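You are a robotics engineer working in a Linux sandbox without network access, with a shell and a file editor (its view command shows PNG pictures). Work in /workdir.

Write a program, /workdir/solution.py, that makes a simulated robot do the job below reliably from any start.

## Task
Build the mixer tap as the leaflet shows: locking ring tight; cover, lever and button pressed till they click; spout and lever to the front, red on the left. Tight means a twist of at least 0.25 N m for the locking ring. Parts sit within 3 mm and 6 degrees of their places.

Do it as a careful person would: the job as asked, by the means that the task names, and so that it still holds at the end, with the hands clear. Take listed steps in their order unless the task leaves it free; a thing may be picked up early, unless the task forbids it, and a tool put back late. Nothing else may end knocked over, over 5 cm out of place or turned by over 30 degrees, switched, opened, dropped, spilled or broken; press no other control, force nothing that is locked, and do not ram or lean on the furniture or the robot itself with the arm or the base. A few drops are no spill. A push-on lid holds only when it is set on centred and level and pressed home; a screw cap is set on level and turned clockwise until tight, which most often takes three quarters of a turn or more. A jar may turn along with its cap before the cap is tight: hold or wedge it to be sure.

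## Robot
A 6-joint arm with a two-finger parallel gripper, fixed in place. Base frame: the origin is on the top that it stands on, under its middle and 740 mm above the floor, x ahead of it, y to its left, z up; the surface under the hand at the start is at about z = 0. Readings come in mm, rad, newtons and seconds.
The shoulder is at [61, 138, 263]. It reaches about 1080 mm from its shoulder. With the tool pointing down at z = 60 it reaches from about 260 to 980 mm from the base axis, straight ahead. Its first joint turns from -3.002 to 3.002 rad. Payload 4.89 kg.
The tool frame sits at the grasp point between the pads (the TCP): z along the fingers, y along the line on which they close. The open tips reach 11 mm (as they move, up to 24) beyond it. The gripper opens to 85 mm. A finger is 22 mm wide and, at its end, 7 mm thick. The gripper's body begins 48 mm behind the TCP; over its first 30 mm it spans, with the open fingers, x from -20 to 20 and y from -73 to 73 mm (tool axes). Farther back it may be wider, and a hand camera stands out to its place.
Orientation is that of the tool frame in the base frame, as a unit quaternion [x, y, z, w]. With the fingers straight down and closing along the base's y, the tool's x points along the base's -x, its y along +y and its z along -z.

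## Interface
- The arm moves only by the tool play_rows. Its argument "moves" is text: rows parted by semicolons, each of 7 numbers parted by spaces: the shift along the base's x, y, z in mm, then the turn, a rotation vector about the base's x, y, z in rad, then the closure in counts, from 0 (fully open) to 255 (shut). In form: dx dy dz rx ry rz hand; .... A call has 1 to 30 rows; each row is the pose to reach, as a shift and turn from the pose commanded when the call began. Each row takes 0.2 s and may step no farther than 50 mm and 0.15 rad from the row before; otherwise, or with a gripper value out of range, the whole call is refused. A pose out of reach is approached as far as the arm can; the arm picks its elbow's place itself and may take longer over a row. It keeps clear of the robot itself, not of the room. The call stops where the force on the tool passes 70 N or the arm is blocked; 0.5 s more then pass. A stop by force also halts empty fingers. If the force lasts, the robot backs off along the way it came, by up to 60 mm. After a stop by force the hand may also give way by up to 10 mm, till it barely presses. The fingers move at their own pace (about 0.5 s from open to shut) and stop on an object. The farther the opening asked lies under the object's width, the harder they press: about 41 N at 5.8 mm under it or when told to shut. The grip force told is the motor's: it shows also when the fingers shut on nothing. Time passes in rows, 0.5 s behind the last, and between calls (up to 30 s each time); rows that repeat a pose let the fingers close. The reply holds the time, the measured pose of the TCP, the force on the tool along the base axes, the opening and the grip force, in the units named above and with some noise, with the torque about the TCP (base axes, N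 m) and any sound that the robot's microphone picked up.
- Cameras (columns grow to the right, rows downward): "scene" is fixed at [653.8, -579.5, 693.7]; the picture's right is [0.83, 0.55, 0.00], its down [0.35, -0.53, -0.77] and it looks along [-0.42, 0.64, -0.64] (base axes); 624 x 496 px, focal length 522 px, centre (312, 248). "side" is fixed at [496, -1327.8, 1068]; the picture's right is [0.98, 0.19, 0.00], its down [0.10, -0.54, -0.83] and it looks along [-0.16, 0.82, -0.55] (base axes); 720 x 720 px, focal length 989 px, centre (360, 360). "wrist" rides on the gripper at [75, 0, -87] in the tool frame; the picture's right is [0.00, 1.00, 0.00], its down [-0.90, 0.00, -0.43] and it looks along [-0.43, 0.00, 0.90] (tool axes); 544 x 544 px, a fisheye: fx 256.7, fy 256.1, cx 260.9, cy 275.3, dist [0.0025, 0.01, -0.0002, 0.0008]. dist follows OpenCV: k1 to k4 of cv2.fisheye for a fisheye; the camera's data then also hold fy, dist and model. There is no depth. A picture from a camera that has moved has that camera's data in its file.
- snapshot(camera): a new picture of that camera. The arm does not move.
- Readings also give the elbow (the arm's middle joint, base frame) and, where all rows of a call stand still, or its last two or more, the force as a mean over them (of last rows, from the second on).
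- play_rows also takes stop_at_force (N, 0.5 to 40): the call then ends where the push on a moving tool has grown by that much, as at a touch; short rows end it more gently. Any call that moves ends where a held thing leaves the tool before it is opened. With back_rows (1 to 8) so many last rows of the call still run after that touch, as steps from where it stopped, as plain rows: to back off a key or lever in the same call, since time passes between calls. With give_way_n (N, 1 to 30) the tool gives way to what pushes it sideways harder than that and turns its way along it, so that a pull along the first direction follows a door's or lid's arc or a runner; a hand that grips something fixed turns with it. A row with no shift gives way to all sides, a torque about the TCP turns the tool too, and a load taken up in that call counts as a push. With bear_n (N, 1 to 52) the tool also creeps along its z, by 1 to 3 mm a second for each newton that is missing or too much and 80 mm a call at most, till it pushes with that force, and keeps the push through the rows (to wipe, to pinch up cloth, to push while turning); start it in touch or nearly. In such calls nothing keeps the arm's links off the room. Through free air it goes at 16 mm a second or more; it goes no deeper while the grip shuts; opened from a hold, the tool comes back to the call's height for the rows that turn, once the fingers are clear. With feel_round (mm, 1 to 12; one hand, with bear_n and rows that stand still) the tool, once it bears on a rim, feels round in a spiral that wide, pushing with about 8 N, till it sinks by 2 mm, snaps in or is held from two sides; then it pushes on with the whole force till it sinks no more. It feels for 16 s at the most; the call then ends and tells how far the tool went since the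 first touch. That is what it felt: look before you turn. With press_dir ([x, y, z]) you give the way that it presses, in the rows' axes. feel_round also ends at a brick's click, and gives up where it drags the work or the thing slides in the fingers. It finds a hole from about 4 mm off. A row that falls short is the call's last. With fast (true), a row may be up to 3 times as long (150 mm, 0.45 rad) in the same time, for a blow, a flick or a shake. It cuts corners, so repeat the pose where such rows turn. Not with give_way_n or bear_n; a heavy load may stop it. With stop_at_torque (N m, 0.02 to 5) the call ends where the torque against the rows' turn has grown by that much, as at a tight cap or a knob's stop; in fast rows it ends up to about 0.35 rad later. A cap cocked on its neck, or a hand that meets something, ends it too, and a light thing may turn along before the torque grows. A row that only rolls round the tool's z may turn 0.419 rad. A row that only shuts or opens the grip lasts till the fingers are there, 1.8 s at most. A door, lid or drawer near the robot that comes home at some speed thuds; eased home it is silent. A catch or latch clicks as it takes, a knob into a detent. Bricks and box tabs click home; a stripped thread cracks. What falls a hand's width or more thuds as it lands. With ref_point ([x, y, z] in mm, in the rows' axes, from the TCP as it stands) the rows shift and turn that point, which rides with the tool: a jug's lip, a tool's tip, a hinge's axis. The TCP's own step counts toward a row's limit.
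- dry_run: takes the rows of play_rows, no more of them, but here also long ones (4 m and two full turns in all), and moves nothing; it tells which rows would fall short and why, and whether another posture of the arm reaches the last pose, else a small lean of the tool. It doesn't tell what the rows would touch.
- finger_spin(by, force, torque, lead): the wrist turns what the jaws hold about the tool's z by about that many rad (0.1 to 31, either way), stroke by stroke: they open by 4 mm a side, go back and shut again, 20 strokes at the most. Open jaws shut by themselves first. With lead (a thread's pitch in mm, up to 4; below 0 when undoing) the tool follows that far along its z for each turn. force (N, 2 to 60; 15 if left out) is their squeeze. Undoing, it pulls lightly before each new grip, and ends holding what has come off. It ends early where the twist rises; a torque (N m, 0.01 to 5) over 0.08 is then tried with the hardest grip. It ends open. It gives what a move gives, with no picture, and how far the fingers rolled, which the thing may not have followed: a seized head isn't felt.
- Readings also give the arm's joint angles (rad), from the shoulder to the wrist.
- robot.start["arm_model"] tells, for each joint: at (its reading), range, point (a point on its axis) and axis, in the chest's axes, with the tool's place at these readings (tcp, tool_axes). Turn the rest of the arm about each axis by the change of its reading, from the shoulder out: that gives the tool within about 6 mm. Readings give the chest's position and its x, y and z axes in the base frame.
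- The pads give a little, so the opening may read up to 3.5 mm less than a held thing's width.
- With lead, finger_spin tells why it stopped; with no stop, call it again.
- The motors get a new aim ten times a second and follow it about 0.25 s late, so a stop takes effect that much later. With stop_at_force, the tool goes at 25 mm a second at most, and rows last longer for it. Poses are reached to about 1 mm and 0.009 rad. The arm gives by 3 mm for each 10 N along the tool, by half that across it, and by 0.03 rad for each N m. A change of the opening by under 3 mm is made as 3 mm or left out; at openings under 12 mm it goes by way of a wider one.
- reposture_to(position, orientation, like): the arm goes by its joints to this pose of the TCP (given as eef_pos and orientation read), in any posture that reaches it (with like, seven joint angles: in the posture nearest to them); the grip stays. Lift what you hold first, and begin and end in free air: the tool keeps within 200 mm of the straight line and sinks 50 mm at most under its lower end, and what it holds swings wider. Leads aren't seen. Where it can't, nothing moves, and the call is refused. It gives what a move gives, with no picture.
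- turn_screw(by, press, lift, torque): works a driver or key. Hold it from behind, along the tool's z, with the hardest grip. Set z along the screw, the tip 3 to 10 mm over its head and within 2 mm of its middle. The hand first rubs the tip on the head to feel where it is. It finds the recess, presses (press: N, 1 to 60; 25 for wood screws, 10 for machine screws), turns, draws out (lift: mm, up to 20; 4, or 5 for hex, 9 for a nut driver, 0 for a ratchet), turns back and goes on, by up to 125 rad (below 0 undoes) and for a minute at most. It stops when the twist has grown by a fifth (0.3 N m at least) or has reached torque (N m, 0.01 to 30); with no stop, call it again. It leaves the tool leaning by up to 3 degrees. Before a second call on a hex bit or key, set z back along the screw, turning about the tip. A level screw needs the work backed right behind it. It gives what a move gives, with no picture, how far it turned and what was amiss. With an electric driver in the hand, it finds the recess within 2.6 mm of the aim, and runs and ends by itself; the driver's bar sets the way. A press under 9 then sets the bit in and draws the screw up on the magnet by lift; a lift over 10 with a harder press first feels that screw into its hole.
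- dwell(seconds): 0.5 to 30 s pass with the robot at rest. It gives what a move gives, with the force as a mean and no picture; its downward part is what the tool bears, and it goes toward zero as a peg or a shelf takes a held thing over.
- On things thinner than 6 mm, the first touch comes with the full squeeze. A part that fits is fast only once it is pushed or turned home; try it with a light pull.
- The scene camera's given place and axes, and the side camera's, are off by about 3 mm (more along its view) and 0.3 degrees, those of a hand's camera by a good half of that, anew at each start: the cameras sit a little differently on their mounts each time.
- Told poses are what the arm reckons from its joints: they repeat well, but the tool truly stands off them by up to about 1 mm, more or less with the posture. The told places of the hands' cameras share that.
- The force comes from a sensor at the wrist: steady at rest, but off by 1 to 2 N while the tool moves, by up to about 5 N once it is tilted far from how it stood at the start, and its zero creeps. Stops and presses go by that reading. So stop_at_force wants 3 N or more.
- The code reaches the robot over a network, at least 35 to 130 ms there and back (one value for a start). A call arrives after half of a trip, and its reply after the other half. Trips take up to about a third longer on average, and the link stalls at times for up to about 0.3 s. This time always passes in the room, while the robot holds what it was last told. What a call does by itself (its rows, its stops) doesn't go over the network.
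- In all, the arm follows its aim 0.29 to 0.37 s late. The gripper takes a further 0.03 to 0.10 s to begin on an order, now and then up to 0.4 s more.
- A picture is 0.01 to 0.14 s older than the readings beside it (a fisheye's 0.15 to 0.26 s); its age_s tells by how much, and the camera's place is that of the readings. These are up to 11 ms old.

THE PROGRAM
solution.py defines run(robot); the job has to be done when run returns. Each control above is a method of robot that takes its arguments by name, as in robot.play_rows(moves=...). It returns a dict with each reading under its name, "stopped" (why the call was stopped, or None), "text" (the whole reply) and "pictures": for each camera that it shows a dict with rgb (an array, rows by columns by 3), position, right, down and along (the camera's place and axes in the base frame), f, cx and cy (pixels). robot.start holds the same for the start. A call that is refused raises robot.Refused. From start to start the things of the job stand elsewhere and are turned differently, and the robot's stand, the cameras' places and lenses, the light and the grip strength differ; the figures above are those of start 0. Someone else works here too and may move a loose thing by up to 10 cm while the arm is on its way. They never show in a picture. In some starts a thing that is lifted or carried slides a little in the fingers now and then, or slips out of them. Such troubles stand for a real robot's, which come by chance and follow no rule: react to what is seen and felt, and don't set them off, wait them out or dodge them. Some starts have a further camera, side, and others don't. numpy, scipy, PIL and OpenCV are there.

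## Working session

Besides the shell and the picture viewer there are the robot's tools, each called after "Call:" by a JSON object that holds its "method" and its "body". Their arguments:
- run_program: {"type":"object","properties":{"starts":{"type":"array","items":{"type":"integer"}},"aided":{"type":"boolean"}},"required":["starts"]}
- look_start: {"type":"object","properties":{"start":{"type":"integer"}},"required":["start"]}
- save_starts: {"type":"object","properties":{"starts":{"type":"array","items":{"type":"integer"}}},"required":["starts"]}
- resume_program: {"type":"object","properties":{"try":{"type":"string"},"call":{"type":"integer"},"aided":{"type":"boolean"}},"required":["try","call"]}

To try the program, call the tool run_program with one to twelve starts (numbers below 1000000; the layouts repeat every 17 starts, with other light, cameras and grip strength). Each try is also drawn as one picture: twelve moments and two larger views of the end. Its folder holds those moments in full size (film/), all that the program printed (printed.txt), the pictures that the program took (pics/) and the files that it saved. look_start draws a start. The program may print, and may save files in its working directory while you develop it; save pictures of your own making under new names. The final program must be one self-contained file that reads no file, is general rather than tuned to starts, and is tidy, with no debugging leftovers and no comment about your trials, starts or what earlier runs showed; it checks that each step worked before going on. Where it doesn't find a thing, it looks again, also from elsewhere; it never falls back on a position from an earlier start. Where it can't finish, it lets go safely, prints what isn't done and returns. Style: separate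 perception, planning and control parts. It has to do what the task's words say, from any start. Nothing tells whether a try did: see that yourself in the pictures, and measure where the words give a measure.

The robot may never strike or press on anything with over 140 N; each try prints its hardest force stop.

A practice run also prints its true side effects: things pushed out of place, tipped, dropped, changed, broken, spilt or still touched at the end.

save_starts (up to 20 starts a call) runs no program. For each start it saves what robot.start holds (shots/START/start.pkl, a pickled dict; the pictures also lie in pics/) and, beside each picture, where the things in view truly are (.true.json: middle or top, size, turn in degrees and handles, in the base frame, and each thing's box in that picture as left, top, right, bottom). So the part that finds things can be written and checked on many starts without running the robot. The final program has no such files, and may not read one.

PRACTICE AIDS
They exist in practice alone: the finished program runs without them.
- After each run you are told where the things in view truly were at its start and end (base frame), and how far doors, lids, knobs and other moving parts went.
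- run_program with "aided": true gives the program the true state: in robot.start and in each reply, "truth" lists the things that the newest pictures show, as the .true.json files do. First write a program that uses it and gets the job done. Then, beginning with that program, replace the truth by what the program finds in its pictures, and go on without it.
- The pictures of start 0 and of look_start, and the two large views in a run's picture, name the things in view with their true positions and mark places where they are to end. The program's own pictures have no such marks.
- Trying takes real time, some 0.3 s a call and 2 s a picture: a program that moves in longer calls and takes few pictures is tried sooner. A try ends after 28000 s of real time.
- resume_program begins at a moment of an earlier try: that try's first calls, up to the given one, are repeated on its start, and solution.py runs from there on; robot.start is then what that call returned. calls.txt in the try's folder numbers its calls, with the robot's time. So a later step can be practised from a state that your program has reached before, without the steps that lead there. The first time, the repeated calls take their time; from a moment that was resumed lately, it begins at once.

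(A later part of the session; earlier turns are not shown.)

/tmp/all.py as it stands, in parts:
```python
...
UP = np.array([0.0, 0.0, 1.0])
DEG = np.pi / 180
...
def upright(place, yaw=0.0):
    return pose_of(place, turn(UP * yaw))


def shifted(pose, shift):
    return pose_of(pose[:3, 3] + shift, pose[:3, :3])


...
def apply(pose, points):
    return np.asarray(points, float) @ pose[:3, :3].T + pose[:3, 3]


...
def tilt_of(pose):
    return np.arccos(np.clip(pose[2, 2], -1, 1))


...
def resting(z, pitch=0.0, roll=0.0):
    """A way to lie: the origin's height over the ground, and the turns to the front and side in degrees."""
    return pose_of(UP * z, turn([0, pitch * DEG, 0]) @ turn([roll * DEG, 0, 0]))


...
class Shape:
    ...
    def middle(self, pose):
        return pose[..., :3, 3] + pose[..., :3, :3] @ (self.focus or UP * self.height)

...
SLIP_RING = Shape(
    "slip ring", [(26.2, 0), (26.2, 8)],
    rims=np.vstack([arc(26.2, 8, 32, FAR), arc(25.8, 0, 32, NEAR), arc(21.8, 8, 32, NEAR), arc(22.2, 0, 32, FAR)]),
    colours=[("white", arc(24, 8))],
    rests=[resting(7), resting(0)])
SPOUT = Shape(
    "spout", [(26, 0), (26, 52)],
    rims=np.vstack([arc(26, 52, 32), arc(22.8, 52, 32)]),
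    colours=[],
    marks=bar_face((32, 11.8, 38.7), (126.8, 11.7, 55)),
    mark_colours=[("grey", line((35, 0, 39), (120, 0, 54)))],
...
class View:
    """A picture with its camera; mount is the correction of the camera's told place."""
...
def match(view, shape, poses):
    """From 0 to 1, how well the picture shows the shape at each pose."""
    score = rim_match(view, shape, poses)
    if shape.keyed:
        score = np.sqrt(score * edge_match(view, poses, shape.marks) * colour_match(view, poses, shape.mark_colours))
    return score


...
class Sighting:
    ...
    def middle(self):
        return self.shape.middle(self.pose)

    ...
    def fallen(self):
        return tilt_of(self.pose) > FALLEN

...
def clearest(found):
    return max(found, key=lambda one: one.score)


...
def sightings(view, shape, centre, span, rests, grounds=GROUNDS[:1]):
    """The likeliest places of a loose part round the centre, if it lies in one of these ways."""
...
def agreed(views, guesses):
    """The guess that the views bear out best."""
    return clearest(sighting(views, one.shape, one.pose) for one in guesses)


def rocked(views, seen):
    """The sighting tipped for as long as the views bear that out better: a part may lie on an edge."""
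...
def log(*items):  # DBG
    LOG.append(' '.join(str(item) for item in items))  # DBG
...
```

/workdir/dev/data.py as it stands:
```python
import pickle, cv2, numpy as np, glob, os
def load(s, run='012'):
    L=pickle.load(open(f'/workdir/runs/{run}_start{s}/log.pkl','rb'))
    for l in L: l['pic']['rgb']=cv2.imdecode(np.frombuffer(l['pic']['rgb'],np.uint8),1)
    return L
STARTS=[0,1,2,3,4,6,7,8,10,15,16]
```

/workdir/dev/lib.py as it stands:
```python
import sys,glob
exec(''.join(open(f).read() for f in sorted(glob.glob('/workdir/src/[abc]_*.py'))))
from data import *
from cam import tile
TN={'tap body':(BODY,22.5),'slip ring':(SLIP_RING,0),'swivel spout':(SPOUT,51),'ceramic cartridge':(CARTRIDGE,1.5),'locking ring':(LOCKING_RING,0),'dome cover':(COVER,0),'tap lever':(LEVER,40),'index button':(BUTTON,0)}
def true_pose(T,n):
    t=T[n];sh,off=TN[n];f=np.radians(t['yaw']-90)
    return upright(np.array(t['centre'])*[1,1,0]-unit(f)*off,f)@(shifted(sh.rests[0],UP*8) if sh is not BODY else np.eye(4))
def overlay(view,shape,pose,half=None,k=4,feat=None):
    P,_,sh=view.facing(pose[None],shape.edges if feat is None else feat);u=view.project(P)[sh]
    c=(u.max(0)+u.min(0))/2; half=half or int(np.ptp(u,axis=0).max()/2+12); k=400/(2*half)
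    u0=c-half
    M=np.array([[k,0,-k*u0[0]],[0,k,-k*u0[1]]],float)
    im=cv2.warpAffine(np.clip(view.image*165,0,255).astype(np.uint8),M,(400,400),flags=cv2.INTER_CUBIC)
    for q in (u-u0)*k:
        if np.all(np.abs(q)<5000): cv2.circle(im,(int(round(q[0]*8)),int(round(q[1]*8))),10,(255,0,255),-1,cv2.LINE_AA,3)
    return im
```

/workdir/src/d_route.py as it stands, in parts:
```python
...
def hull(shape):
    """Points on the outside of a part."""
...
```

Call:
{"method": "run_program", "body": {"starts": [72,73,74,75,76,77,78,79,80,81,82,83]}}

```text
start 72: the program ran to its end; ended at 491 s after 251 calls; force stops 0; side effects: none; picture: runs/049_start72/film.png
truly, at the start (base frame, mm): slip ring middle [2.0, 315.0, 19.0], turned -58.0 degrees; swivel spout middle [139.0, 252.0, 35.0], turned -58.0 degrees; ceramic cartridge middle [85.0, 418.0, 44.0], turned 39.0 degrees; locking ring middle [468.0, -17.0, 21.0], turned -162.0 degrees; dome cover middle [520.0, -137.0, 23.0], turned 43.0 degrees; tap lever middle [637.0, -101.0, 30.0], turned 100.0 degrees; index button middle [385.0, -54.0, 16.0], turned -103.0 degrees; leaflet middle [468.0, 313.0, 133.0], turned -44.0 degrees; spout board middle [88.0, 291.0, 19.0], turned -58.0 degrees; tap body middle [319.0, 149.0, 53.0], turned -45.0 degrees
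truly, at the end (base frame, mm): slip ring middle [335.0, 166.0, 39.0], turned -90.0 degrees; swivel spout middle [298.0, 130.0, 70.0], turned -46.0 degrees; ceramic cartridge middle [333.0, 164.0, 111.0], turned -44.0 degrees; locking ring middle [334.0, 166.0, 108.0], turned -104.0 degrees; dome cover middle [334.0, 166.0, 111.0], turned 124.0 degrees; tap lever middle [306.0, 137.0, 153.0], turned -45.0 degrees; index button middle [334.0, 165.0, 160.0], turned -46.0 degrees; tap body middle [318.0, 150.0, 53.0], turned -45.0 degrees; leaflet middle [468.0, 313.0, 133.0], turned -44.0 degrees; spout board middle [87.0, 291.0, 19.0], turned -58.0 degrees; lever board middle [501.0, -69.0, 11.0], turned -50.0 degrees
The tap is built.

start 73: the program ran to its end; ended at 243 s after 138 calls; force stops 0; side effects: none; picture: runs/049_start73/film.png
truly, at the start (base frame, mm): slip ring middle [214.0, 327.0, 19.0], turned -102.0 degrees; swivel spout middle [270.0, 188.0, 35.0], turned -101.0 degrees; ceramic cartridge middle [343.0, 246.0, 44.0], turned 175.0 degrees; locking ring middle [346.0, -258.0, 21.0], turned -86.0 degrees; dome cover middle [255.0, -411.0, 23.0], turned -14.0 degrees; tap lever middle [385.0, -348.0, 30.0], turned 104.0 degrees; index button middle [394.0, -271.0, 16.0], turned 93.0 degrees; leaflet middle [552.0, -1.0, 133.0], turned -90.0 degrees; tap body middle [330.0, -20.0, 53.0], turned -90.0 degrees
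truly, at the end (base frame, mm): slip ring middle [359.0, -19.0, 103.0], turned -141.0 degrees; swivel spout middle [270.0, 188.0, 35.0], turned -101.0 degrees; ceramic cartridge middle [343.0, 246.0, 44.0], turned 175.0 degrees; locking ring middle [346.0, -258.0, 21.0], turned -86.0 degrees; dome cover middle [255.0, -411.0, 23.0], turned -14.0 degrees; tap lever middle [385.0, -348.0, 30.0], turned 104.0 degrees; index button middle [394.0, -271.0, 16.0], turned 93.0 degrees; lever board middle [296.0, -332.0, 11.0], turned -86.0 degrees
Trying again: the slip ring does not go on.
Stopped: the slip ring is nowhere to be seen. Not done: slip ring, spout, cartridge, locking ring, cover, lever, button.

start 74: the program ran to its end; ended at 513 s after 285 calls; force stops 0; side effects: none; picture: runs/049_start74/film.png
truly, at the start (base frame, mm): slip ring middle [848.0, -214.0, 19.0], turned -168.0 degrees; swivel spout middle [744.0, -322.0, 35.0], turned -167.0 degrees; ceramic cartridge middle [820.0, -290.0, 44.0], turned -68.0 degrees; locking ring middle [304.0, -221.0, 21.0], turned -137.0 degrees; dome cover middle [257.0, -389.0, 23.0], turned -74.0 degrees; tap lever middle [134.0, -322.0, 30.0], turned -23.0 degrees; index button middle [238.0, -214.0, 16.0], turned 77.0 degrees; lever board middle [195.0, -320.0, 11.0], turned -180.0 degrees; tap body middle [480.0, -330.0, 53.0], turned -180.0 degrees; leaflet middle [479.0, -558.0, 133.0], turned -180.0 degrees
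truly, at the end (base frame, mm): slip ring middle [479.0, -354.0, 39.0], turned 157.0 degrees; swivel spout middle [480.0, -302.0, 70.0], turned 179.0 degrees; ceramic cartridge middle [480.0, -351.0, 111.0], turned 180.0 degrees; locking ring middle [480.0, -353.0, 108.0], turned -179.0 degrees; dome cover middle [480.0, -353.0, 111.0], turned -71.0 degrees; tap lever middle [480.0, -313.0, 153.0], turned 180.0 degrees; index button middle [480.0, -353.0, 160.0], turned -180.0 degrees; tap body middle [480.0, -330.0, 53.0], turned 180.0 degrees; leaflet middle [479.0, -558.0, 133.0], turned -180.0 degrees; lever board middle [195.0, -320.0, 11.0], turned -180.0 degrees; spout board middle [798.0, -287.0, 19.0], turned -168.0 degrees
Trying again: the lever was not lifted.
The tap is built.

start 75: the program ran to its end; ended at 495 s after 256 calls; force stops 0; side effects: none; picture: runs/049_start75/film.png
truly, at the start (base frame, mm): slip ring middle [223.0, 462.0, 19.0], turned -113.0 degrees; swivel spout middle [251.0, 314.0, 35.0], turned -113.0 degrees; ceramic cartridge middle [356.0, 343.0, 44.0], turned -37.0 degrees; locking ring middle [354.0, -147.0, 21.0], turned -86.0 degrees; dome cover middle [234.0, -233.0, 23.0], turned 69.0 degrees; tap lever middle [364.0, -296.0, 30.0], turned 88.0 degrees; index button middle [299.0, -172.0, 16.0], turned 160.0 degrees; spout board middle [253.0, 379.0, 19.0], turned -113.0 degrees; tap body middle [331.0, 80.0, 53.0], turned -90.0 degrees
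truly, at the end (base frame, mm): slip ring middle [353.0, 80.0, 39.0], turned -174.0 degrees; swivel spout middle [302.0, 80.0, 70.0], turned -91.0 degrees; ceramic cartridge middle [351.0, 80.0, 111.0], turned -90.0 degrees; locking ring middle [353.0, 80.0, 108.0], turned -70.0 degrees; dome cover middle [353.0, 80.0, 111.0], turned 143.0 degrees; tap lever middle [313.0, 80.0, 153.0], turned -90.0 degrees; index button middle [353.0, 80.0, 160.0], turned -91.0 degrees; tap body middle [330.0, 80.0, 53.0], turned -90.0 degrees; leaflet middle [558.0, 38.0, 133.0], turned -92.0 degrees; spout board middle [253.0, 379.0, 19.0], turned -113.0 degrees; lever board middle [304.0, -244.0, 11.0], turned -95.0 degrees
The tap is built.

start 76: the program ran to its end; ended at 471 s after 267 calls; force stops 0; side effects: none; picture: runs/049_start76/film.png
truly, at the start (base frame, mm): slip ring middle [832.0, -217.0, 19.0], turned 167.0 degrees; swivel spout middle [692.0, -269.0, 35.0], turned 167.0 degrees; ceramic cartridge middle [845.0, -301.0, 44.0], turned 88.0 degrees; locking ring middle [148.0, -253.0, 21.0], turned -10.0 degrees; dome cover middle [236.0, -256.0, 23.0], turned 20.0 degrees; tap lever middle [118.0, -347.0, 30.0], turned 97.0 degrees; index button middle [210.0, -323.0, 16.0], turned -116.0 degrees; tap body middle [480.0, -331.0, 53.0], turned -180.0 degrees; leaflet middle [449.0, -536.0, 133.0], turned -177.0 degrees; spout board middle [755.0, -261.0, 19.0], turned 167.0 degrees
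truly, at the end (base frame, mm): slip ring middle [480.0, -353.0, 39.0], turned 109.0 degrees; swivel spout middle [481.0, -302.0, 70.0], turned 178.0 degrees; ceramic cartridge middle [480.0, -351.0, 111.0], turned 180.0 degrees; locking ring middle [480.0, -353.0, 108.0], turned -39.0 degrees; dome cover middle [480.0, -353.0, 111.0], turned 15.0 degrees; tap lever middle [481.0, -313.0, 153.0], turned 179.0 degrees; index button middle [480.0, -353.0, 160.0], turned -179.0 degrees; tap body middle [480.0, -331.0, 53.0], turned 180.0 degrees; leaflet middle [449.0, -536.0, 133.0], turned -177.0 degrees; spout board middle [755.0, -261.0, 19.0], turned 167.0 degrees; lever board middle [198.0, -284.0, 11.0], turned -176.0 degrees
The tap is built.

start 77: the program ran to its end; ended at 499 s after 289 calls; force stops 0; side effects: none; picture: runs/049_start77/film.png
truly, at the start (base frame, mm): slip ring middle [231.0, 856.0, 19.0], turned -104.0 degrees; swivel spout middle [281.0, 714.0, 35.0], turned -104.0 degrees; ceramic cartridge middle [227.0, 794.0, 44.0], turned -13.0 degrees; locking ring middle [389.0, 302.0, 21.0], turned 99.0 degrees; dome cover middle [397.0, 90.0, 23.0], turned 17.0 degrees; tap lever middle [316.0, 103.0, 30.0], turned -2.0 degrees; index button middle [405.0, 180.0, 16.0], turned 143.0 degrees; lever board middle [309.0, 200.0, 11.0], turned -92.0 degrees; leaflet middle [554.0, 481.0, 133.0], turned -89.0 degrees; tap body middle [331.0, 480.0, 53.0], turned -90.0 degrees
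truly, at the end (base frame, mm): slip ring middle [354.0, 480.0, 39.0], turned 162.0 degrees; swivel spout middle [302.0, 481.0, 70.0], turned -91.0 degrees; ceramic cartridge middle [352.0, 480.0, 111.0], turned -90.0 degrees; locking ring middle [353.0, 480.0, 108.0], turned 70.0 degrees; dome cover middle [353.0, 480.0, 111.0], turned 28.0 degrees; tap lever middle [313.0, 479.0, 153.0], turned -89.0 degrees; index button middle [353.0, 480.0, 160.0], turned -88.0 degrees; tap body middle [331.0, 480.0, 53.0], turned -90.0 degrees; leaflet middle [554.0, 481.0, 133.0], turned -89.0 degrees; lever board middle [309.0, 200.0, 11.0], turned -92.0 degrees; spout board middle [273.0, 778.0, 19.0], turned -104.0 degrees
Trying again: the arm was stopped on its way.
The tap is built.

start 78: the program ran to its end; ended at 520 s after 269 calls; force stops 0; side effects: none; picture: runs/049_start78/film.png
truly, at the start (base frame, mm): slip ring middle [240.0, 418.0, 19.0], turned -104.0 degrees; swivel spout middle [291.0, 277.0, 35.0], turned -104.0 degrees; ceramic cartridge middle [357.0, 343.0, 44.0], turned 136.0 degrees; locking ring middle [322.0, -113.0, 21.0], turned 3.0 degrees; dome cover middle [407.0, -217.0, 23.0], turned 0.0 degrees; tap lever middle [379.0, -324.0, 30.0], turned 58.0 degrees; index button middle [321.0, -234.0, 16.0], turned 152.0 degrees; leaflet middle [551.0, 83.0, 133.0], turned -90.0 degrees; lever board middle [299.0, -200.0, 11.0], turned -93.0 degrees; tap body middle [331.0, 80.0, 53.0], turned -90.0 degrees
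truly, at the end (base frame, mm): slip ring middle [354.0, 81.0, 39.0], turned -149.0 degrees; swivel spout middle [302.0, 81.0, 70.0], turned -91.0 degrees; ceramic cartridge middle [352.0, 81.0, 111.0], turned -89.0 degrees; locking ring middle [353.0, 81.0, 108.0], turned 25.0 degrees; dome cover middle [353.0, 81.0, 111.0], turned -19.0 degrees; tap lever middle [313.0, 80.0, 153.0], turned -89.0 degrees; index button middle [353.0, 81.0, 160.0], turned -88.0 degrees; tap body middle [331.0, 81.0, 53.0], turned -90.0 degrees; leaflet middle [551.0, 83.0, 133.0], turned -90.0 degrees; spout board middle [283.0, 341.0, 19.0], turned -104.0 degrees; lever board middle [299.0, -200.0, 11.0], turned -93.0 degrees
Trying again: the fingers met something beside the spout.
The tap is built.

start 79: the program ran to its end; ended at 484 s after 248 calls; force stops 0; side effects: none; picture: runs/049_start79/film.png
truly, at the start (base frame, mm): slip ring middle [235.0, 315.0, 19.0], turned -84.0 degrees; swivel spout middle [330.0, 200.0, 35.0], turned -84.0 degrees; ceramic cartridge middle [305.0, 276.0, 44.0], turned -133.0 degrees; locking ring middle [381.0, -287.0, 21.0], turned 25.0 degrees; dome cover middle [285.0, -306.0, 23.0], turned 64.0 degrees; tap lever middle [345.0, -390.0, 30.0], turned -87.0 degrees; index button middle [235.0, -387.0, 16.0], turned -119.0 degrees; leaflet middle [558.0, -24.0, 133.0], turned -91.0 degrees; tap body middle [331.0, -20.0, 53.0], turned -90.0 degrees; lever board middle [311.0, -312.0, 11.0], turned -87.0 degrees
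truly, at the end (base frame, mm): slip ring middle [353.0, -19.0, 39.0], turned -111.0 degrees; swivel spout middle [302.0, -19.0, 70.0], turned -90.0 degrees; ceramic cartridge middle [352.0, -19.0, 111.0], turned -89.0 degrees; locking ring middle [353.0, -19.0, 108.0], turned 29.0 degrees; dome cover middle [353.0, -19.0, 111.0], turned 135.0 degrees; tap lever middle [313.0, -19.0, 153.0], turned -90.0 degrees; index button middle [353.0, -19.0, 160.0], turned -88.0 degrees; tap body middle [330.0, -19.0, 53.0], turned -90.0 degrees; leaflet middle [558.0, -24.0, 133.0], turned -91.0 degrees; spout board middle [301.0, 257.0, 19.0], turned -84.0 degrees; lever board middle [311.0, -312.0, 11.0], turned -87.0 degrees
The tap is built.

start 80: the program ran to its end; ended at 1215 s after 386 calls; force stops 0; side effects: none; picture: runs/049_start80/film.png
truly, at the start (base frame, mm): slip ring middle [245.0, 264.0, 19.0], turned -96.0 degrees; swivel spout middle [316.0, 131.0, 35.0], turned -95.0 degrees; ceramic cartridge middle [363.0, 209.0, 44.0], turned -21.0 degrees; locking ring middle [291.0, -370.0, 21.0], turned -15.0 degrees; dome cover middle [231.0, -510.0, 23.0], turned 98.0 degrees; tap lever middle [350.0, -485.0, 30.0], turned -90.0 degrees; index button middle [387.0, -427.0, 16.0], turned 160.0 degrees; leaflet middle [552.0, -120.0, 133.0], turned -90.0 degrees; tap body middle [331.0, -120.0, 53.0], turned -90.0 degrees; spout board middle [299.0, 193.0, 19.0], turned -96.0 degrees
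truly, at the end (base frame, mm): slip ring middle [353.0, -120.0, 39.0], turned -128.0 degrees; swivel spout middle [305.0, 155.0, 31.0], turned -102.0 degrees; ceramic cartridge middle [363.0, 210.0, 44.0], turned -21.0 degrees; locking ring middle [291.0, -370.0, 21.0], turned -15.0 degrees; dome cover middle [231.0, -510.0, 23.0], turned 98.0 degrees; tap lever middle [350.0, -485.0, 30.0], turned -90.0 degrees; index button middle [387.0, -427.0, 16.0], turned 160.0 degrees; lever board middle [320.0, -405.0, 11.0], turned -90.0 degrees
Trying again: the spout was not lifted.
Stopped: the spout is nowhere to be seen. Not done: spout, cartridge, locking ring, cover, lever, button.

start 81: the program ran to its end; ended at 495 s after 255 calls; force stops 0; side effects: none; picture: runs/049_start81/film.png
truly, at the start (base frame, mm): slip ring middle [-6.0, 321.0, 19.0], turned -49.0 degrees; swivel spout middle [138.0, 279.0, 35.0], turned -49.0 degrees; ceramic cartridge middle [89.0, 441.0, 44.0], turned 136.0 degrees; locking ring middle [496.0, 10.0, 21.0], turned 53.0 degrees; dome cover middle [470.0, -131.0, 23.0], turned -173.0 degrees; tap lever middle [562.0, -103.0, 30.0], turned -133.0 degrees; index button middle [412.0, -67.0, 16.0], turned -89.0 degrees; spout board middle [82.0, 310.0, 19.0], turned -49.0 degrees; tap body middle [319.0, 149.0, 53.0], turned -45.0 degrees; leaflet middle [522.0, 250.0, 133.0], turned -39.0 degrees
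truly, at the end (base frame, mm): slip ring middle [334.0, 165.0, 39.0], turned -91.0 degrees; swivel spout middle [297.0, 129.0, 70.0], turned -46.0 degrees; ceramic cartridge middle [332.0, 164.0, 111.0], turned -44.0 degrees; locking ring middle [333.0, 165.0, 108.0], turned 87.0 degrees; dome cover middle [333.0, 165.0, 111.0], turned -119.0 degrees; tap lever middle [305.0, 136.0, 153.0], turned -44.0 degrees; index button middle [333.0, 165.0, 160.0], turned -44.0 degrees; tap body middle [317.0, 149.0, 53.0], turned -45.0 degrees; leaflet middle [522.0, 250.0, 133.0], turned -39.0 degrees; spout board middle [81.0, 310.0, 19.0], turned -50.0 degrees; lever board middle [486.0, -97.0, 11.0], turned -38.0 degrees
The tap is built.

start 82: the program ran to its end; ended at 449 s after 249 calls; force stops 0; side effects: none; picture: runs/049_start82/film.png
truly, at the start (base frame, mm): slip ring middle [779.0, -245.0, 19.0], turned -179.0 degrees; swivel spout middle [656.0, -330.0, 35.0], turned -179.0 degrees; ceramic cartridge middle [720.0, -320.0, 44.0], turned -84.0 degrees; locking ring middle [275.0, -398.0, 21.0], turned 123.0 degrees; dome cover middle [260.0, -239.0, 23.0], turned -18.0 degrees; tap lever middle [148.0, -393.0, 30.0], turned -37.0 degrees; index button middle [287.0, -311.0, 16.0], turned -69.0 degrees
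truly, at the end (base frame, mm): slip ring middle [480.0, -354.0, 39.0], turned 89.0 degrees; swivel spout middle [480.0, -302.0, 70.0], turned 180.0 degrees; ceramic cartridge middle [480.0, -352.0, 111.0], turned -180.0 degrees; locking ring middle [480.0, -353.0, 108.0], turned 88.0 degrees; dome cover middle [480.0, -353.0, 111.0], turned -34.0 degrees; tap lever middle [480.0, -313.0, 153.0], turned -180.0 degrees; index button middle [480.0, -353.0, 160.0], turned -179.0 degrees; tap body middle [480.0, -331.0, 53.0], turned 180.0 degrees; leaflet middle [480.0, -552.0, 133.0], turned -180.0 degrees; spout board middle [715.0, -306.0, 19.0], turned -179.0 degrees; lever board middle [188.0, -316.0, 11.0], turned -180.0 degrees
The tap is built.

start 83: the program ran to its end; ended at 614 s after 377 calls; force stops 0; side effects: none; picture: runs/049_start83/film.png
truly, at the start (base frame, mm): slip ring middle [253.0, 525.0, 19.0], turned -89.0 degrees; swivel spout middle [339.0, 402.0, 35.0], turned -88.0 degrees; ceramic cartridge middle [291.0, 463.0, 44.0], turned 71.0 degrees; locking ring middle [236.0, -90.0, 21.0], turned -143.0 degrees; dome cover middle [364.0, -104.0, 23.0], turned -178.0 degrees; tap lever middle [373.0, -197.0, 30.0], turned 98.0 degrees; index button middle [429.0, -93.0, 16.0], turned -135.0 degrees; leaflet middle [558.0, 187.0, 133.0], turned -92.0 degrees; tap body middle [331.0, 180.0, 53.0], turned -90.0 degrees; lever board middle [320.0, -105.0, 11.0], turned -90.0 degrees; spout board middle [315.0, 461.0, 19.0], turned -89.0 degrees
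truly, at the end (base frame, mm): slip ring middle [352.0, 179.0, 39.0], turned -165.0 degrees; swivel spout middle [302.0, 181.0, 70.0], turned -92.0 degrees; ceramic cartridge middle [351.0, 180.0, 111.0], turned -90.0 degrees; locking ring middle [353.0, 180.0, 108.0], turned -100.0 degrees; dome cover middle [353.0, 180.0, 111.0], turned -129.0 degrees; tap lever middle [313.0, 179.0, 153.0], turned -89.0 degrees; index button middle [353.0, 180.0, 160.0], turned -92.0 degrees; tap body middle [330.0, 180.0, 53.0], turned -90.0 degrees; leaflet middle [558.0, 187.0, 133.0], turned -92.0 degrees; spout board middle [314.0, 461.0, 19.0], turned -89.0 degrees; lever board middle [320.0, -105.0, 11.0], turned -90.0 degrees
The tap is built.
```

```bash
cd /workdir; sed -n '/STEP slip/,/search/p' runs/049_start73/log.txt | grep -v picture | cut -c1-200 | head -70; echo; sed -n '/STEP spout/,$p' runs/049_start80/log.txt | grep -E 'STEP|Trying|spot|search|left the' | cut -c1-150 | head -20
```

```text
STEP slip ring
      t36 [329.8 127.1 149.4] F[-0.7 -1.1  0.6] w85.3 
      t39 [267.7 380.7  93.3] F[ 0.  -0.3  0.9] w85.3 
      t42 [214.1 333.6  92.6] F[-0.2 -0.3  0.1] w85.3 
   spot slip ring 0.81 [214.4 327.9  21.8] tilt 0.9 [0.92, 0.81] [0.3 -0.4 -1.2 | -0.5 -0.4 -2.1]
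   grip yaw -135 lean 0 room 45.7
      t45 [214.4 327.6  84.5] F[-0.8 -0.6  1. ] w85.3 
   above 0.82 last 0.77 [214.4 327.7  21.9] tilt 0.9 [-0.0 -0.2 0.0 | 0.8 -0.8 1.9]
   settled 0.82 [-0.1 -0.0 1.1 | -0.9 -0.1 -0.0]
      t47 [214.4 327.8  55.3] F[-0.3 -0.4  1. ] w65.9 
      t49 [214.3 328.   36.8] F[ 0.5 -0.3  1. ] w65.9 
      t50 [214.3 328.   36.8] F[ 0.3 -0.8  0.8] w65.9 
      t52 [214.1 327.9  36.8] F[ 0.  -0.3  1.1] w52.9 
      t53 [214.1 327.9  36.8] F[ 0.  -0.3  1. ] w52.9 
      t54 [214.4 327.6  38.8] F[-0.8  0.3  0.1] w52.9 
      t57 [214.3 327.5 115.5] F[-0.1  0.   0.1] w52.9 
      t61 [359.2   3.4 142.7] F[ 0.  -0.1  0.7] w52.9 
      t62 [353.9 -19.8 145. ] F[0.  0.  0.4] w52.9 
   plate 0.45 [-1.0 -0.3 -0.0 | 0.0 -0.0 -0.0]
   hand slip ring kept 0.68 [-0.1 0.6 -0.0 | -0.1 -0.1 -0.0] slid 0.69 [-0.2 0.6 0.2 | -0.0 -1.0 0.0]
      t64 [355.1 -19.8 148.8] F[-1.   0.1  0.5] w52.9 
      t66 [355.4 -20.1 132.5] F[ 0.4 -0.3  0.8] w52.9 
   aim off [0.55 0.08] goal z 72.8
      t68 [355.  -20.3 119.3] F[-0.7  0.1  1.6] w52.9 stopped in row 8: FORCE; 's line, as far along as the tool got
   lowered gap 46.5
      t74 [354.7 -20.5 119. ] F[ 0.7 -1.5  1.6] w52.9 the tool went since the first touch: [-0.3, -0.2, -0.4] / stopped in row 6: it sank and bears again, or is held from two sides; the commanded pose
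   felt gap 46.2
      t79 [354.7 -20.4 119. ] F[ 0.2 -1.9  1.1] w52.9 the tool went since the first touch: [0.1, 0.1, 0.0] / stopped in row 6: it sank and bears again, or is held from two sides; the commanded pose is
   felt gap 46.2
      t81 [354.6 -20.1 139.5] F[0.  0.3 0.1] w52.9 
      t82 [355.  -20.3 137.5] F[ 0.1 -0.5  0.7] w52.9 
   plate 0.45 [-0.2 0.2 -0.0 | -0.0 0.0 0.1]
   hand slip ring kept 0.34 [0.3 -1.3 0.2 | -0.0 0.0 -0.0] slid 0.44 [3.4 -0.6 0.4 | -0.1 11.4 0.4]
      t84 [355.7 -19.7 141.3] F[-0.2  0.1 -0.2] w52.9 
      t85 [355.8 -19.8 141.3] F[-0.1 -0.1  0.3] w52.9 out of reach, approached as far as the arm can: row 1 (row 1: the arm would meet the robot's body; short by 8.0 mm and 0.0 rad)
   aim off [ 0.31 -0.04] goal z 65.8
      t86 [355.8 -19.8 141.3] F[-0.5 -0.2  0.3] w52.9 out of reach, approached as far as the arm can: row 2 (row 2: the arm would meet the robot's body; short by 5.0 mm and 0.0 rad)
   lowered gap 75.5
      t99 [355.8 -19.8 141.3] F[-0.4 -0.3  0.2] w52.9 out of reach, approached as far as the arm can: row 1, 2, 3, 4, 5, 6 (row 1: the arm would meet the robot's body; short by 0.0 mm and 0.0 rad)
   felt gap 75.5
      t112 [355.8 -19.7 141.3] F[-0.4  0.2  0. ] w52.9 out of reach, approached as far as the arm can: row 1, 2, 3, 4, 5, 6 (row 1: the arm would meet the robot's body; short by 0.0 mm and 0.0 rad)
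   felt gap 75.5
      t113 [355.8 -19.8 141.3] F[ 0.  -0.2 -0.1] w52.9 out of reach, approached as far as the arm can: row 1 (row 1: the arm would meet the robot's body; short by 4.0 mm and 0.0 rad)
   plate 0.62 [0.8 -0.1 -0.0 | -0.0 -0.0 -0.0]
   hand slip ring kept 0.47 [-0.5 0.3 -0.3 | -0.1 0.0 0.4] slid 0.55 [0.4 -0.3 3.8 | -0.1 7.1 0.2]
      t114 [355.8 -19.8 141.3] F[-0.3  0.1  0.3] w52.9 out of reach, approached as far as the arm can: row 1 (row 1: the arm would meet the robot's body; short by 6.0 mm and 0.122 rad)
      t115 [355.8 -19.8 141.3] F[-0.1  0.2  0.1] w52.9 out of reach, approached as far as the arm can: row 1 (row 1: the arm would meet the robot's body; short by 6.0 mm and 0.07 rad)
   aim off [ 3.77 -0.47] goal z 69.5
      t116 [355.8 -19.8 141.3] F[-0.3  0.   0.1] w52.9 out of reach, approached as far as the arm can: row 2 (row 2: the arm would meet the robot's body; short by 5.0 mm and 0.0 rad)
   lowered gap 71.8
      t129 [355.8 -19.8 141.3] F[0.1 0.2 0.3] w52.9 out of reach, approached as far as the arm can: row 1, 2, 3, 4, 5, 6 (row 1: the arm would meet the robot's body; short by 0.0 mm and 0.0 rad)
   felt gap 71.8
      t142 [355.8 -19.8 141.3] F[-0.1 -0.2  0.1] w52.9 out of reach, approached as far as the arm can: row 1, 2, 3, 4, 5, 6 (row 1: the arm would meet the robot's body; short by 0.0 mm and 0.0 rad)
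   felt gap 71.8
Trying again: the slip ring does not go on.
      t143 [355.8 -19.8 141.3] F[-0.6  0.1  0.2] w52.9 out of reach, approached as far as the arm can: row 1 (row 1: the arm would meet the robot's body; short by 24.0 mm and 0.052 rad)
      t144 [355.8 -19.8 141.3] F[ 0.1 -0.2  0.1] w52.9 out of reach, approached as far as the arm can: row 1 (row 1: the arm would meet the robot's body; short by 24.0 mm and 0.052 rad)
      t145 [355.8 -19.8 141.3] F[-0.2 -0.2  0.2] w52.9 out of reach, approached as far as the arm can: row 1 (row 1: the arm would meet the robot's body; short by 24.0 mm and 0.052 rad)
      t146 [355.8 -19.8 141.3] F[ 0.1 -0.1 -0.2] w52.9 out of reach, approached as far as the arm can: row 2 (row 2: the arm would meet the robot's body; short by 5.0 mm and 0.0 rad)
      t148 [355.8 -19.8 141.2] F[-0.1  0.   0. ] w65.1 
STEP slip ring
      t152 [199.1 401.8  93.8] F[ 0.3 -0.2  0.8] w85.3 
      t153 [201.3 401.   92.8] F[0.1 0.  0.7] w85.3 
      t155 [214.9 332.   92.8] F[-0.3 -0.1  0.4] w85.3 
   spot slip ring 0.01 [211.9 332.6  26.5] tilt 0.4 [0.01, 0.04] [-2.4 4.9 3.5 | -0.1 0.4 0.2]
      t158 [268.2 379.3 250. ] F[ 0.3 -0.7  0.3] w85.3 
   search slip ring [214. 328.  23.] []

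STEP spout
   spot spout 0.70 [364.6 126.2  60.5] tilt 3.5 [0.77, 0.7] [-0.1 -0.1 0.3 | 0.4 -0.6 -0.4]
      t93 [366.1 125.9 133.1] F[ 0.   0.4 -0.3] w42.0 stopped in row 9: the held thing left the tool; the commanded pose is now the measured one
Trying again: the spout was not lifted.
STEP spout
   search spout [367. 126.  71.] [([359, 145, 66], 23, 0.47), ([359, 144, 61], 15, 0.45)]
   spot spout 0.24 [349.3 167.3  58.1] tilt 13.5 [0.24, 0.26] [-10.1 22.8 -8.4 | -3.9 9.5 11.2]
   spot spout 0.25 [348.6 161.1  65. ] tilt 22.2 [0.17, 0.25, 0.27] [-10.9 16.6 -1.4 | -0.9 0.4 7.2]
   search spout [366. 126. 133.] [([358, 144, 65], 23, 0.47), ([360, 144, 61], 15, 0.44), ([306, 151, 30], 98, 0.42)]
   spot spout 0.25 [307.9 151.8  24.8] tilt 96.7 [0.32, 0.25] [-1.4 2.3 1.4 | 2.4 -6.7 3.0]
   spot spout 0.32 [307.7 151.9  24.8] tilt 96.5 [0.32, 0.25, 0.33] [-1.2 2.3 0.6 | 2.3 -5.6 2.9]
   spot spout 0.24 [307.1 151.7  26.1] tilt 97.6 [0.3, 0.24, 0.3, 0.15] [-1.2 2.8 -1.3 | 0.6 -2.7 3.2]
   search spout [367. 126.   9.] [([358, 143, 60], 25, 0.49), ([359, 145, 67], 23, 0.48)]
   search spout [367. 126.  71.] [([359, 144, 65], 24, 0.47), ([359, 145, 62], 14, 0.42), ([308, 152, 24], 89, 0.38)]
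   spot spout 0.17 [232.  -57.6  54.7] tilt 5.9 [0.3, 0.17] [-14.8 -15.4 -6.7 | 0.9 2.7 -4.3]
   spot spout 0.11 [248.9 -58.3  96.5] tilt 35.8 [0.11, 0.01, 0.27] [2.1 -16.0 35.1 | 28.3 24.1 -97.6]
   spot spout 0.00 [253.9 -57.5  65.9] tilt 23.0 [0.0, 0.0] [0.1 0.9 0.2 | 0.2 0.3 -0.2]
   search spout [366. 126. 133.] [([359, 144, 66], 23, 0.44), ([306, 151, 28], 98, 0.41), ([375, -21, 29], 79, 0.39)]
   spot spout 0.06 [368.4 -18.9  99.7] tilt 35.8 [0.06, 0.28] [-49.0 -29.5 62.6 | 68.6 58.2 97.9]
   search spout [367. 126.   9.] [([359, 144, 66], 22, 0.46), ([360, 145, 61], 14, 0.4), ([249, -42, 62], 3, 0.32)]
```

```bash
cd /workdir/dev; cat > w7.py <<'E'
from lib import *
from PIL import Image
L=load(80,'049')
R=[r for r in L if r['tag'] in('spot','above') and r['shape']=='spout'][3:7]
a=np.hstack([overlay(View(r['pic'],r['mount']),SPOUT,r['pose'],half=120) for r in R])
L=load(73,'049')
print([(r['tag']) for r in L])
ims=[]
for r in [r for r in L if r['tag']=='hand'][:3]:
    ims.append(overlay(View(r['pic'],r['mount']),SLIP_RING,r['tool']@r['held'],half=90))
r=[r for r in L if r['tag']=='survey'][2]
ims.append(overlay(View(r['pic'],r['mount']),SLIP_RING,upright((353,-20,97)),half=90))
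Image.fromarray(np.vstack([a,np.hstack(ims)])).save('/workdir/pics/w1.png')
E
python3 w7.py
```

```text
['survey', 'survey', 'spot', 'spot', 'above', 'hand', 'hand', 'hand', 'spot', 'spot', 'survey', 'survey', 'survey', 'survey', 'survey', 'survey', 'survey', 'survey', 'survey', 'survey', 'survey', 'survey', 'survey', 'survey', 'survey', 'survey']
```

View /workdir/pics/w1.png

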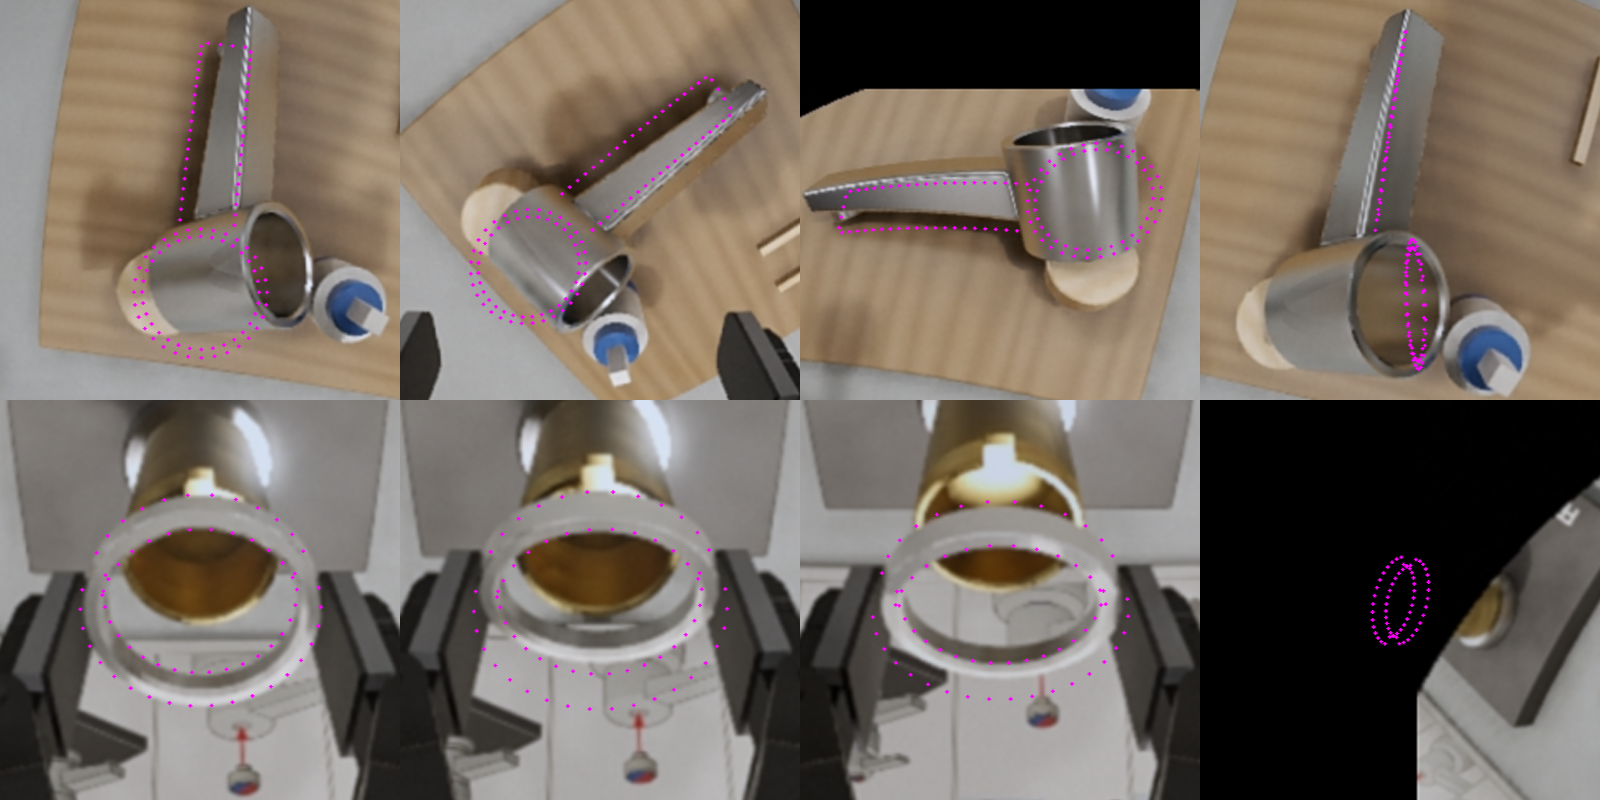

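```bash
cd /workdir; python3 - <<'E'
import re,glob,collections,numpy as np
D=collections.defaultdict(list); F=collections.defaultdict(list); A=collections.defaultdict(list)
for f in sorted(glob.glob('runs/04[34579]_start*/log.txt')):
    step='';first=False
    for l in open(f):
        if l.startswith('STEP'): step=l[5:].strip(); first=True; pl=None
        m=re.match(r'   plate (\S+) \[(\S+) (\S+)',l)
        if m and first and pl is None: pl=[float(x) for x in m.groups()]; D[step].append(pl)
        m=re.match(r'   aim off \[\s*(\S+)\s+(\S+?)\s*\]',l)
        if m and first: A[step].append([float(x) for x in m.groups()])
        m=re.match(r'   lowered gap (\S+)',l)
        if m and first: F[step].append(float(m[1])); first=False
for k in D:
    d=np.array(D[k]); a=np.array(A[k]); print(k,len(d),'score',np.percentile(d[:,0],[5,50,95]).round(2),'dx',np.percentile(d[:,1],[2,16,50,84,98]).round(1),'dy',np.percentile(d[:,2],[2,16,50,84,98]).round(1),'aim',np.percentile(np.linalg.norm(a,axis=1),[50,90,100]).round(1),a.mean(0).round(2),'gaps',sorted(F[k])[-6:])
print(sorted(D['slip ring'])[:14])
E
grep -m1 '^body' runs/049_start73/log.txt
```

```text
slip ring 53 score [0.51 0.57 0.61] dx [-0.6 -0.2 -0.1  0.2  0.5] dy [-0.2 -0.2  0.   0.2  0.4] aim [0.4 0.6 0.9] [0.01 0.06] gaps [0.6, 0.7, 0.7, 22.4, 33.6, 46.5]
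spout 50 score [0.51 0.57 0.65] dx [-0.9 -0.4  0.   0.2  0.4] dy [-0.6  0.   0.3  0.4  0.9] aim [0.4 0.6 1.1] [0.11 0.09] gaps [1.9, 3.2, 11.1, 64.5, 65.1, 67.1]
cartridge 50 score [0.53 0.58 0.62] dx [-0.6 -0.4  0.   0.3  0.5] dy [-0.6 -0.3  0.   0.4  0.8] aim [0.3 0.7 0.8] [-0.02  0.01] gaps [28.4, 28.4, 30.2, 30.9, 31.2, 34.0]
locking ring 50 score [0.47 0.55 0.6 ] dx [-0.5 -0.3  0.1  0.3  1. ] dy [-0.7 -0.3  0.   0.2  0.6] aim [0.4 0.7 0.9] [0.08 0.  ] gaps [0.9, 0.9, 1.0, 1.0, 1.0, 7.6]
cover 50 score [0.56 0.62 0.65] dx [-0.7 -0.4  0.   0.4  0.9] dy [-1.8 -0.8 -0.2  0.4  1.3] aim [0.3 0.6 0.7] [0.03 0.01] gaps [11.8, 12.5, 21.1, 21.7, 21.7, 23.1]
lever 54 score [0.26 0.49 0.61] dx [-0.7 -0.4 -0.2  0.2  1.1] dy [-0.8 -0.2  0.   0.3 65.9] aim [0.3 0.6 0.8] [ 0.02 -0.05] gaps [13.9, 14.3, 14.3, 15.1, 15.9, 17.6]
button 49 score [0.42 0.58 0.63] dx [-1.  -0.4 -0.1  0.3  0.5] dy [-0.8 -0.3  0.   0.3  0.5] aim [0.3 0.6 0.8] [ 0.03 -0.1 ] gaps [5.4, 5.5, 5.6, 5.9, 6.5, 6.5]
[[0.45, -1.0, -0.3], [0.51, -0.1, 0.1], [0.51, -0.0, -0.1], [0.51, 0.3, -0.2], [0.52, 0.1, -0.2], [0.52, 0.3, -0.1], [0.52, 0.3, 0.2], [0.52, 0.5, -0.1], [0.53, 0.0, -0.2], [0.53, -0.0, 0.0], [0.54, -0.6, 0.5], [0.54, -0.4, -0.0], [0.54, -0.2, 0.0], [0.54, -0.2, -0.0]]
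body [353.7 -19.9   0. ] 179.8 [-1.3  1.2  1. ] [0.71, 0.56, 0.56, 0.69]
```

```bash
cd /workdir/dev; cat > w8.py <<'E'
from lib import *
from PIL import Image
import time
L=load(80,'049')
R=[r for r in L if r['tag'] in('spot','survey') and r['shape']=='spout'][2:]
V=[View(r['pic'],r['mount']) for r in R[:4]]
print([r['tag'] for r in R[:4]])
exec(open('/workdir/src/d_route.py').read())
def lying(shape,p,r):
    pose=resting(0,p,r); return shifted(pose,-UP*apply(pose,hull(shape))[:,2].min())
for v in V[:2]:
  res=[]
  t=time.time()
  for look in (SPOUT,SPOUT.fallen[0]):
    for p in (5,22):
        for r in ((-25,25,-50,50,-70,70) if look is SPOUT else (-50,50,-70,70,-90,90)):
            f=sightings(v,look,look.middle(R[1]['pose']),35,[lying(SPOUT,p,r)])
            if f: o=clearest(f); res.append((round(o.score,2),look is SPOUT,p,r,o))
  res.sort(key=lambda x:-x[0]); print(time.time()-t,[x[:4] for x in res[:7]])
  for x in res[:4]:
    s=rocked(V[1:],agreed(V[1:],[x[4]])); print('  ',x[:4],round(s.score,2),s.pose[:3,3].round(),round(tilt_of(s.pose)/DEG))
s=clearest(rocked(V[1:],agreed(V[1:],[x[4]])) for x in res[:4])
print(Rotation.from_matrix(s.pose[:3,:3]).as_euler('ZYX',degrees=True))
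Image.fromarray(np.hstack([overlay(v,s.shape,s.pose) for v in V])).save('/workdir/pics/w1.png')
E
python3 w8.py; grep -l 'plate.* 65.9' ../runs/*/log.txt
```

```text
['survey', 'spot', 'spot', 'spot']
6.1315202713012695 [(0.72, False, 22, 50), (0.43, True, 22, 50), (0.42, True, 5, 50), (0.42, True, 22, -25), (0.41, True, 22, 25), (0.4, False, 22, 90), (0.39, True, 5, 25)]
   (0.72, False, 22, 50) 0.71 [361. 139.  27.] 53
   (0.43, True, 22, 50) 0.43 [362. 138.  27.] 54
   (0.42, True, 5, 50) 0.43 [359. 137.  27.] 53
   (0.42, True, 22, -25) 0.19 [377. 164.  23.] 31
11.318607091903687 [(0.66, False, 22, 50), (0.54, False, 5, 50), (0.41, True, 22, 50), (0.38, True, 5, 50), (0.37, False, 22, 90), (0.34, True, 22, -25), (0.33, False, 5, 70)]
   (0.66, False, 22, 50) 0.71 [361. 139.  27.] 53
   (0.54, False, 5, 50) 0.68 [360. 139.  29.] 50
   (0.41, True, 22, 50) 0.38 [362. 137.  28.] 53
   (0.38, True, 5, 50) 0.4 [362. 137.  29.] 53
[-173.23134518   17.37455035   50.61421584]
```

View /workdir/pics/w1.png

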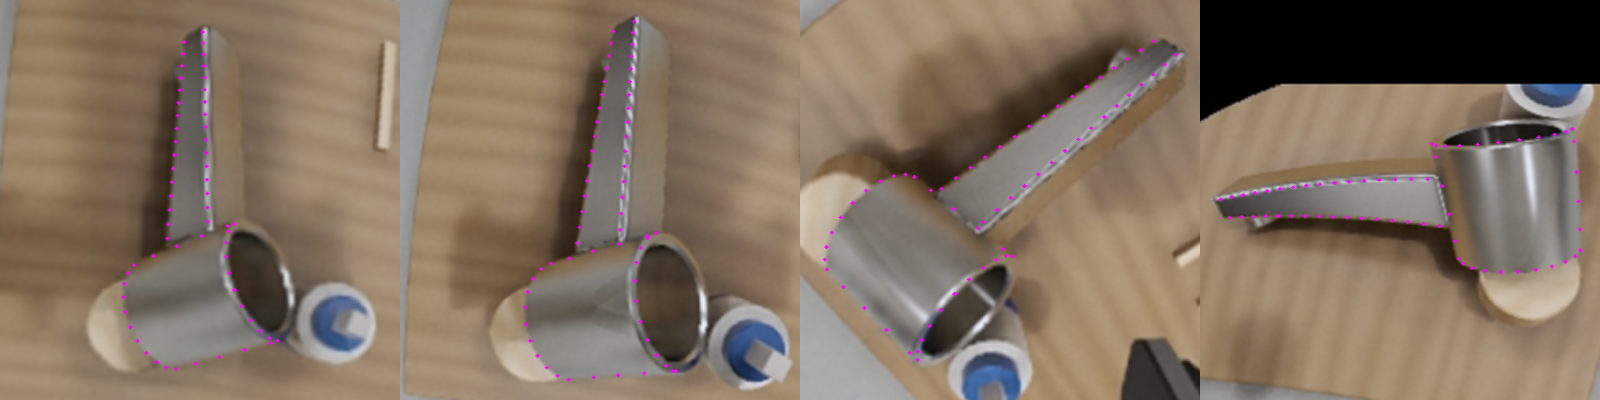

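```bash
cd /workdir; grep -c 'out of reach, appr' runs/04[34579]_start*/log.txt | grep -v ':0'; grep -B3 -A2 -m1 'out of reach, appr' runs/049_start78/log.txt | cut -c1-210;  grep -B4 -A1 'Trying' runs/049_start78/log.txt runs/049_start77/log.txt | cut -c16-200; grep -c . runs/049_start83/log.txt; awk '{print $4}' runs/049_start83/calls.txt | sort | uniq -c; grep -E 'STEP|spot|search|grip' runs/049_start83/log.txt | cut -c1-120
```

```text
runs/043_start47/log.txt:4
runs/043_start49/log.txt:1
runs/044_start37/log.txt:2
runs/044_start44/log.txt:2
runs/044_start45/log.txt:2
runs/045_start50/log.txt:1
runs/047_start67/log.txt:1
runs/049_start73/log.txt:14
8/log.txt-   above 0.66 last 0.66 [340.5 266.9  56.2] tilt 1.9 [-0.2 -0.0 0.8 | -0.1 1.3 0.4]
8/log.txt-   settled 0.54 [0.6 0.8 -3.0 | 1.2 -2.7 0.1]
8/log.txt-      t89 [339.3 268.2  86.2] F[ 0.4 -0.3  0.3] w65.1 
8/log.txt-      t92 [340.3 267.9  69.1] F[ 1.2 -0.1  1.2] w65.1 stopped in row 8: FORCE; 's line, as far along as the tool got
8/log.txt:Trying again: the fingers met something beside the spout.
8/log.txt-      t93 [340.3 267.9  69.1] F[0.3 0.1 0.4] w77.3 

7/log.txt-      t437 [404.9 179.6  40.4] F[-0.3  0.7 -0.3] w17.9 
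7/log.txt-      t438 [404.8 179.7  42.6] F[-0.6  0.7 -0.2] w17.9 
7/log.txt-      t441 [404.8 178.8 129. ] F[-0.1  0.7 -0.5] w17.9 
7/log.txt-      t443 [392.8 248.3 147.6] F[-0.8  0.7 -0.6] w6.6 heard: thud / stopped in row 5: the held thing left the tool; the commanded pose is now the measured one
7/log.txt:Trying again: the arm was stopped on its way.
7/log.txt-      t444 [392.7 248.4 147.8] F[-0.2  0.3 -0.4] w18.7 
370
    103 dry_run
      1 finger_spin
    215 play_rows
     58 snapshot
STEP slip ring
   spot slip ring 0.84 [253.  524.   22.2] tilt 0.6 [0.93, 0.84] [0.1 0.7 -1.3 | -0.3 -0.5 1.0]
   grip yaw -105 lean 0 room 14.6
STEP spout
   spot spout 0.74 [388.6 402.3  60.4] tilt 3.8 [0.74, 0.76] [-0.1 0.1 -0.3 | 1.4 0.2 -0.3]
   grip yaw 80 lean 0 room 18.6
STEP cartridge
   spot cartridge 0.72 [289.3 462.6  80.1] tilt 0.2 [0.89, 0.72] [-0.4 0.3 0.4 | 0.1 -0.1 -0.3]
   grip yaw 0 lean 0 room 77.9
STEP locking ring
   spot locking ring 0.82 [235.7 -91.8  35.4] tilt 0.7 [0.82, 0.86] [0.1 0.5 2.7 | 0.5 0.8 6.7]
   grip yaw 105 lean 23 room 23.6
STEP cover
   spot cover 0.80 [ 363.5 -105.4   37.3] tilt 0.7 [0.8, 0.85] [0.6 0.1 -1.0 | 0.1 1.0 0.7]
   grip yaw 135 lean 0 room 17.7
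STEP lever
   spot lever 0.56 [ 333.1 -203.2   38. ] tilt 17.1 [0.59, 0.56] [1.3 -1.3 -1.5 | -2.1 18.5 -1.7]
   grip yaw 0 lean 0 room 40.4
STEP button
   spot button 0.67 [428.7 -94.8  23.9] tilt 0.5 [0.71, 0.67] [2.3 -1.5 0.7 | 0.0 0.6 -2.0]
   grip yaw 45 lean 11 room 1.2
   spot button 0.00 [ 429.6 -101.3   24.5] tilt 0.5 [0.01, 0.0] [0.9 -6.5 0.6 | 0.0 -0.1 -57.1]
   search button [429. -95.  24.] [([396, -13, 17], 169, 0.78)]
   spot button 0.74 [395.9 -11.9  16. ] tilt 178.8 [0.74, 0.76] [0.1 2.4 -1.0 | 9.9 -0.3 -8.2]
   search button [325. -86.  19.] [([332, -93, 11], 52, 0.68), ([332, -93, 13], 53, 0.68), ([332, -93, 16], 53, 0.65)]
   spot button 0.71 [332.1 -92.2  17.1] tilt 50.1 [0.72, 0.71] [0.2 0.6 6.5 | 3.6 0.5 -5.1]
   search button [ 325. -161.   16.] [([325, -163, 23], 0, 0.73), ([326, -165, 20], 31, 0.7), ([326, -164, 15], 60, 0.44
   spot button 0.87 [ 325.  -162.5   23.2] tilt 0.6 [0.93, 0.87] [-0.1 0.4 0.4 | 0.4 0.4 0.1]
   grip yaw 0 lean 0 room 73.2
   spot button 0.87 [ 325.  -162.6   22.8] tilt 1.0 [0.93, 0.87] [-0.0 -0.1 -0.4 | 0.4 0.3 -0.0]
   grip yaw 0 lean 0 room 73.2
```

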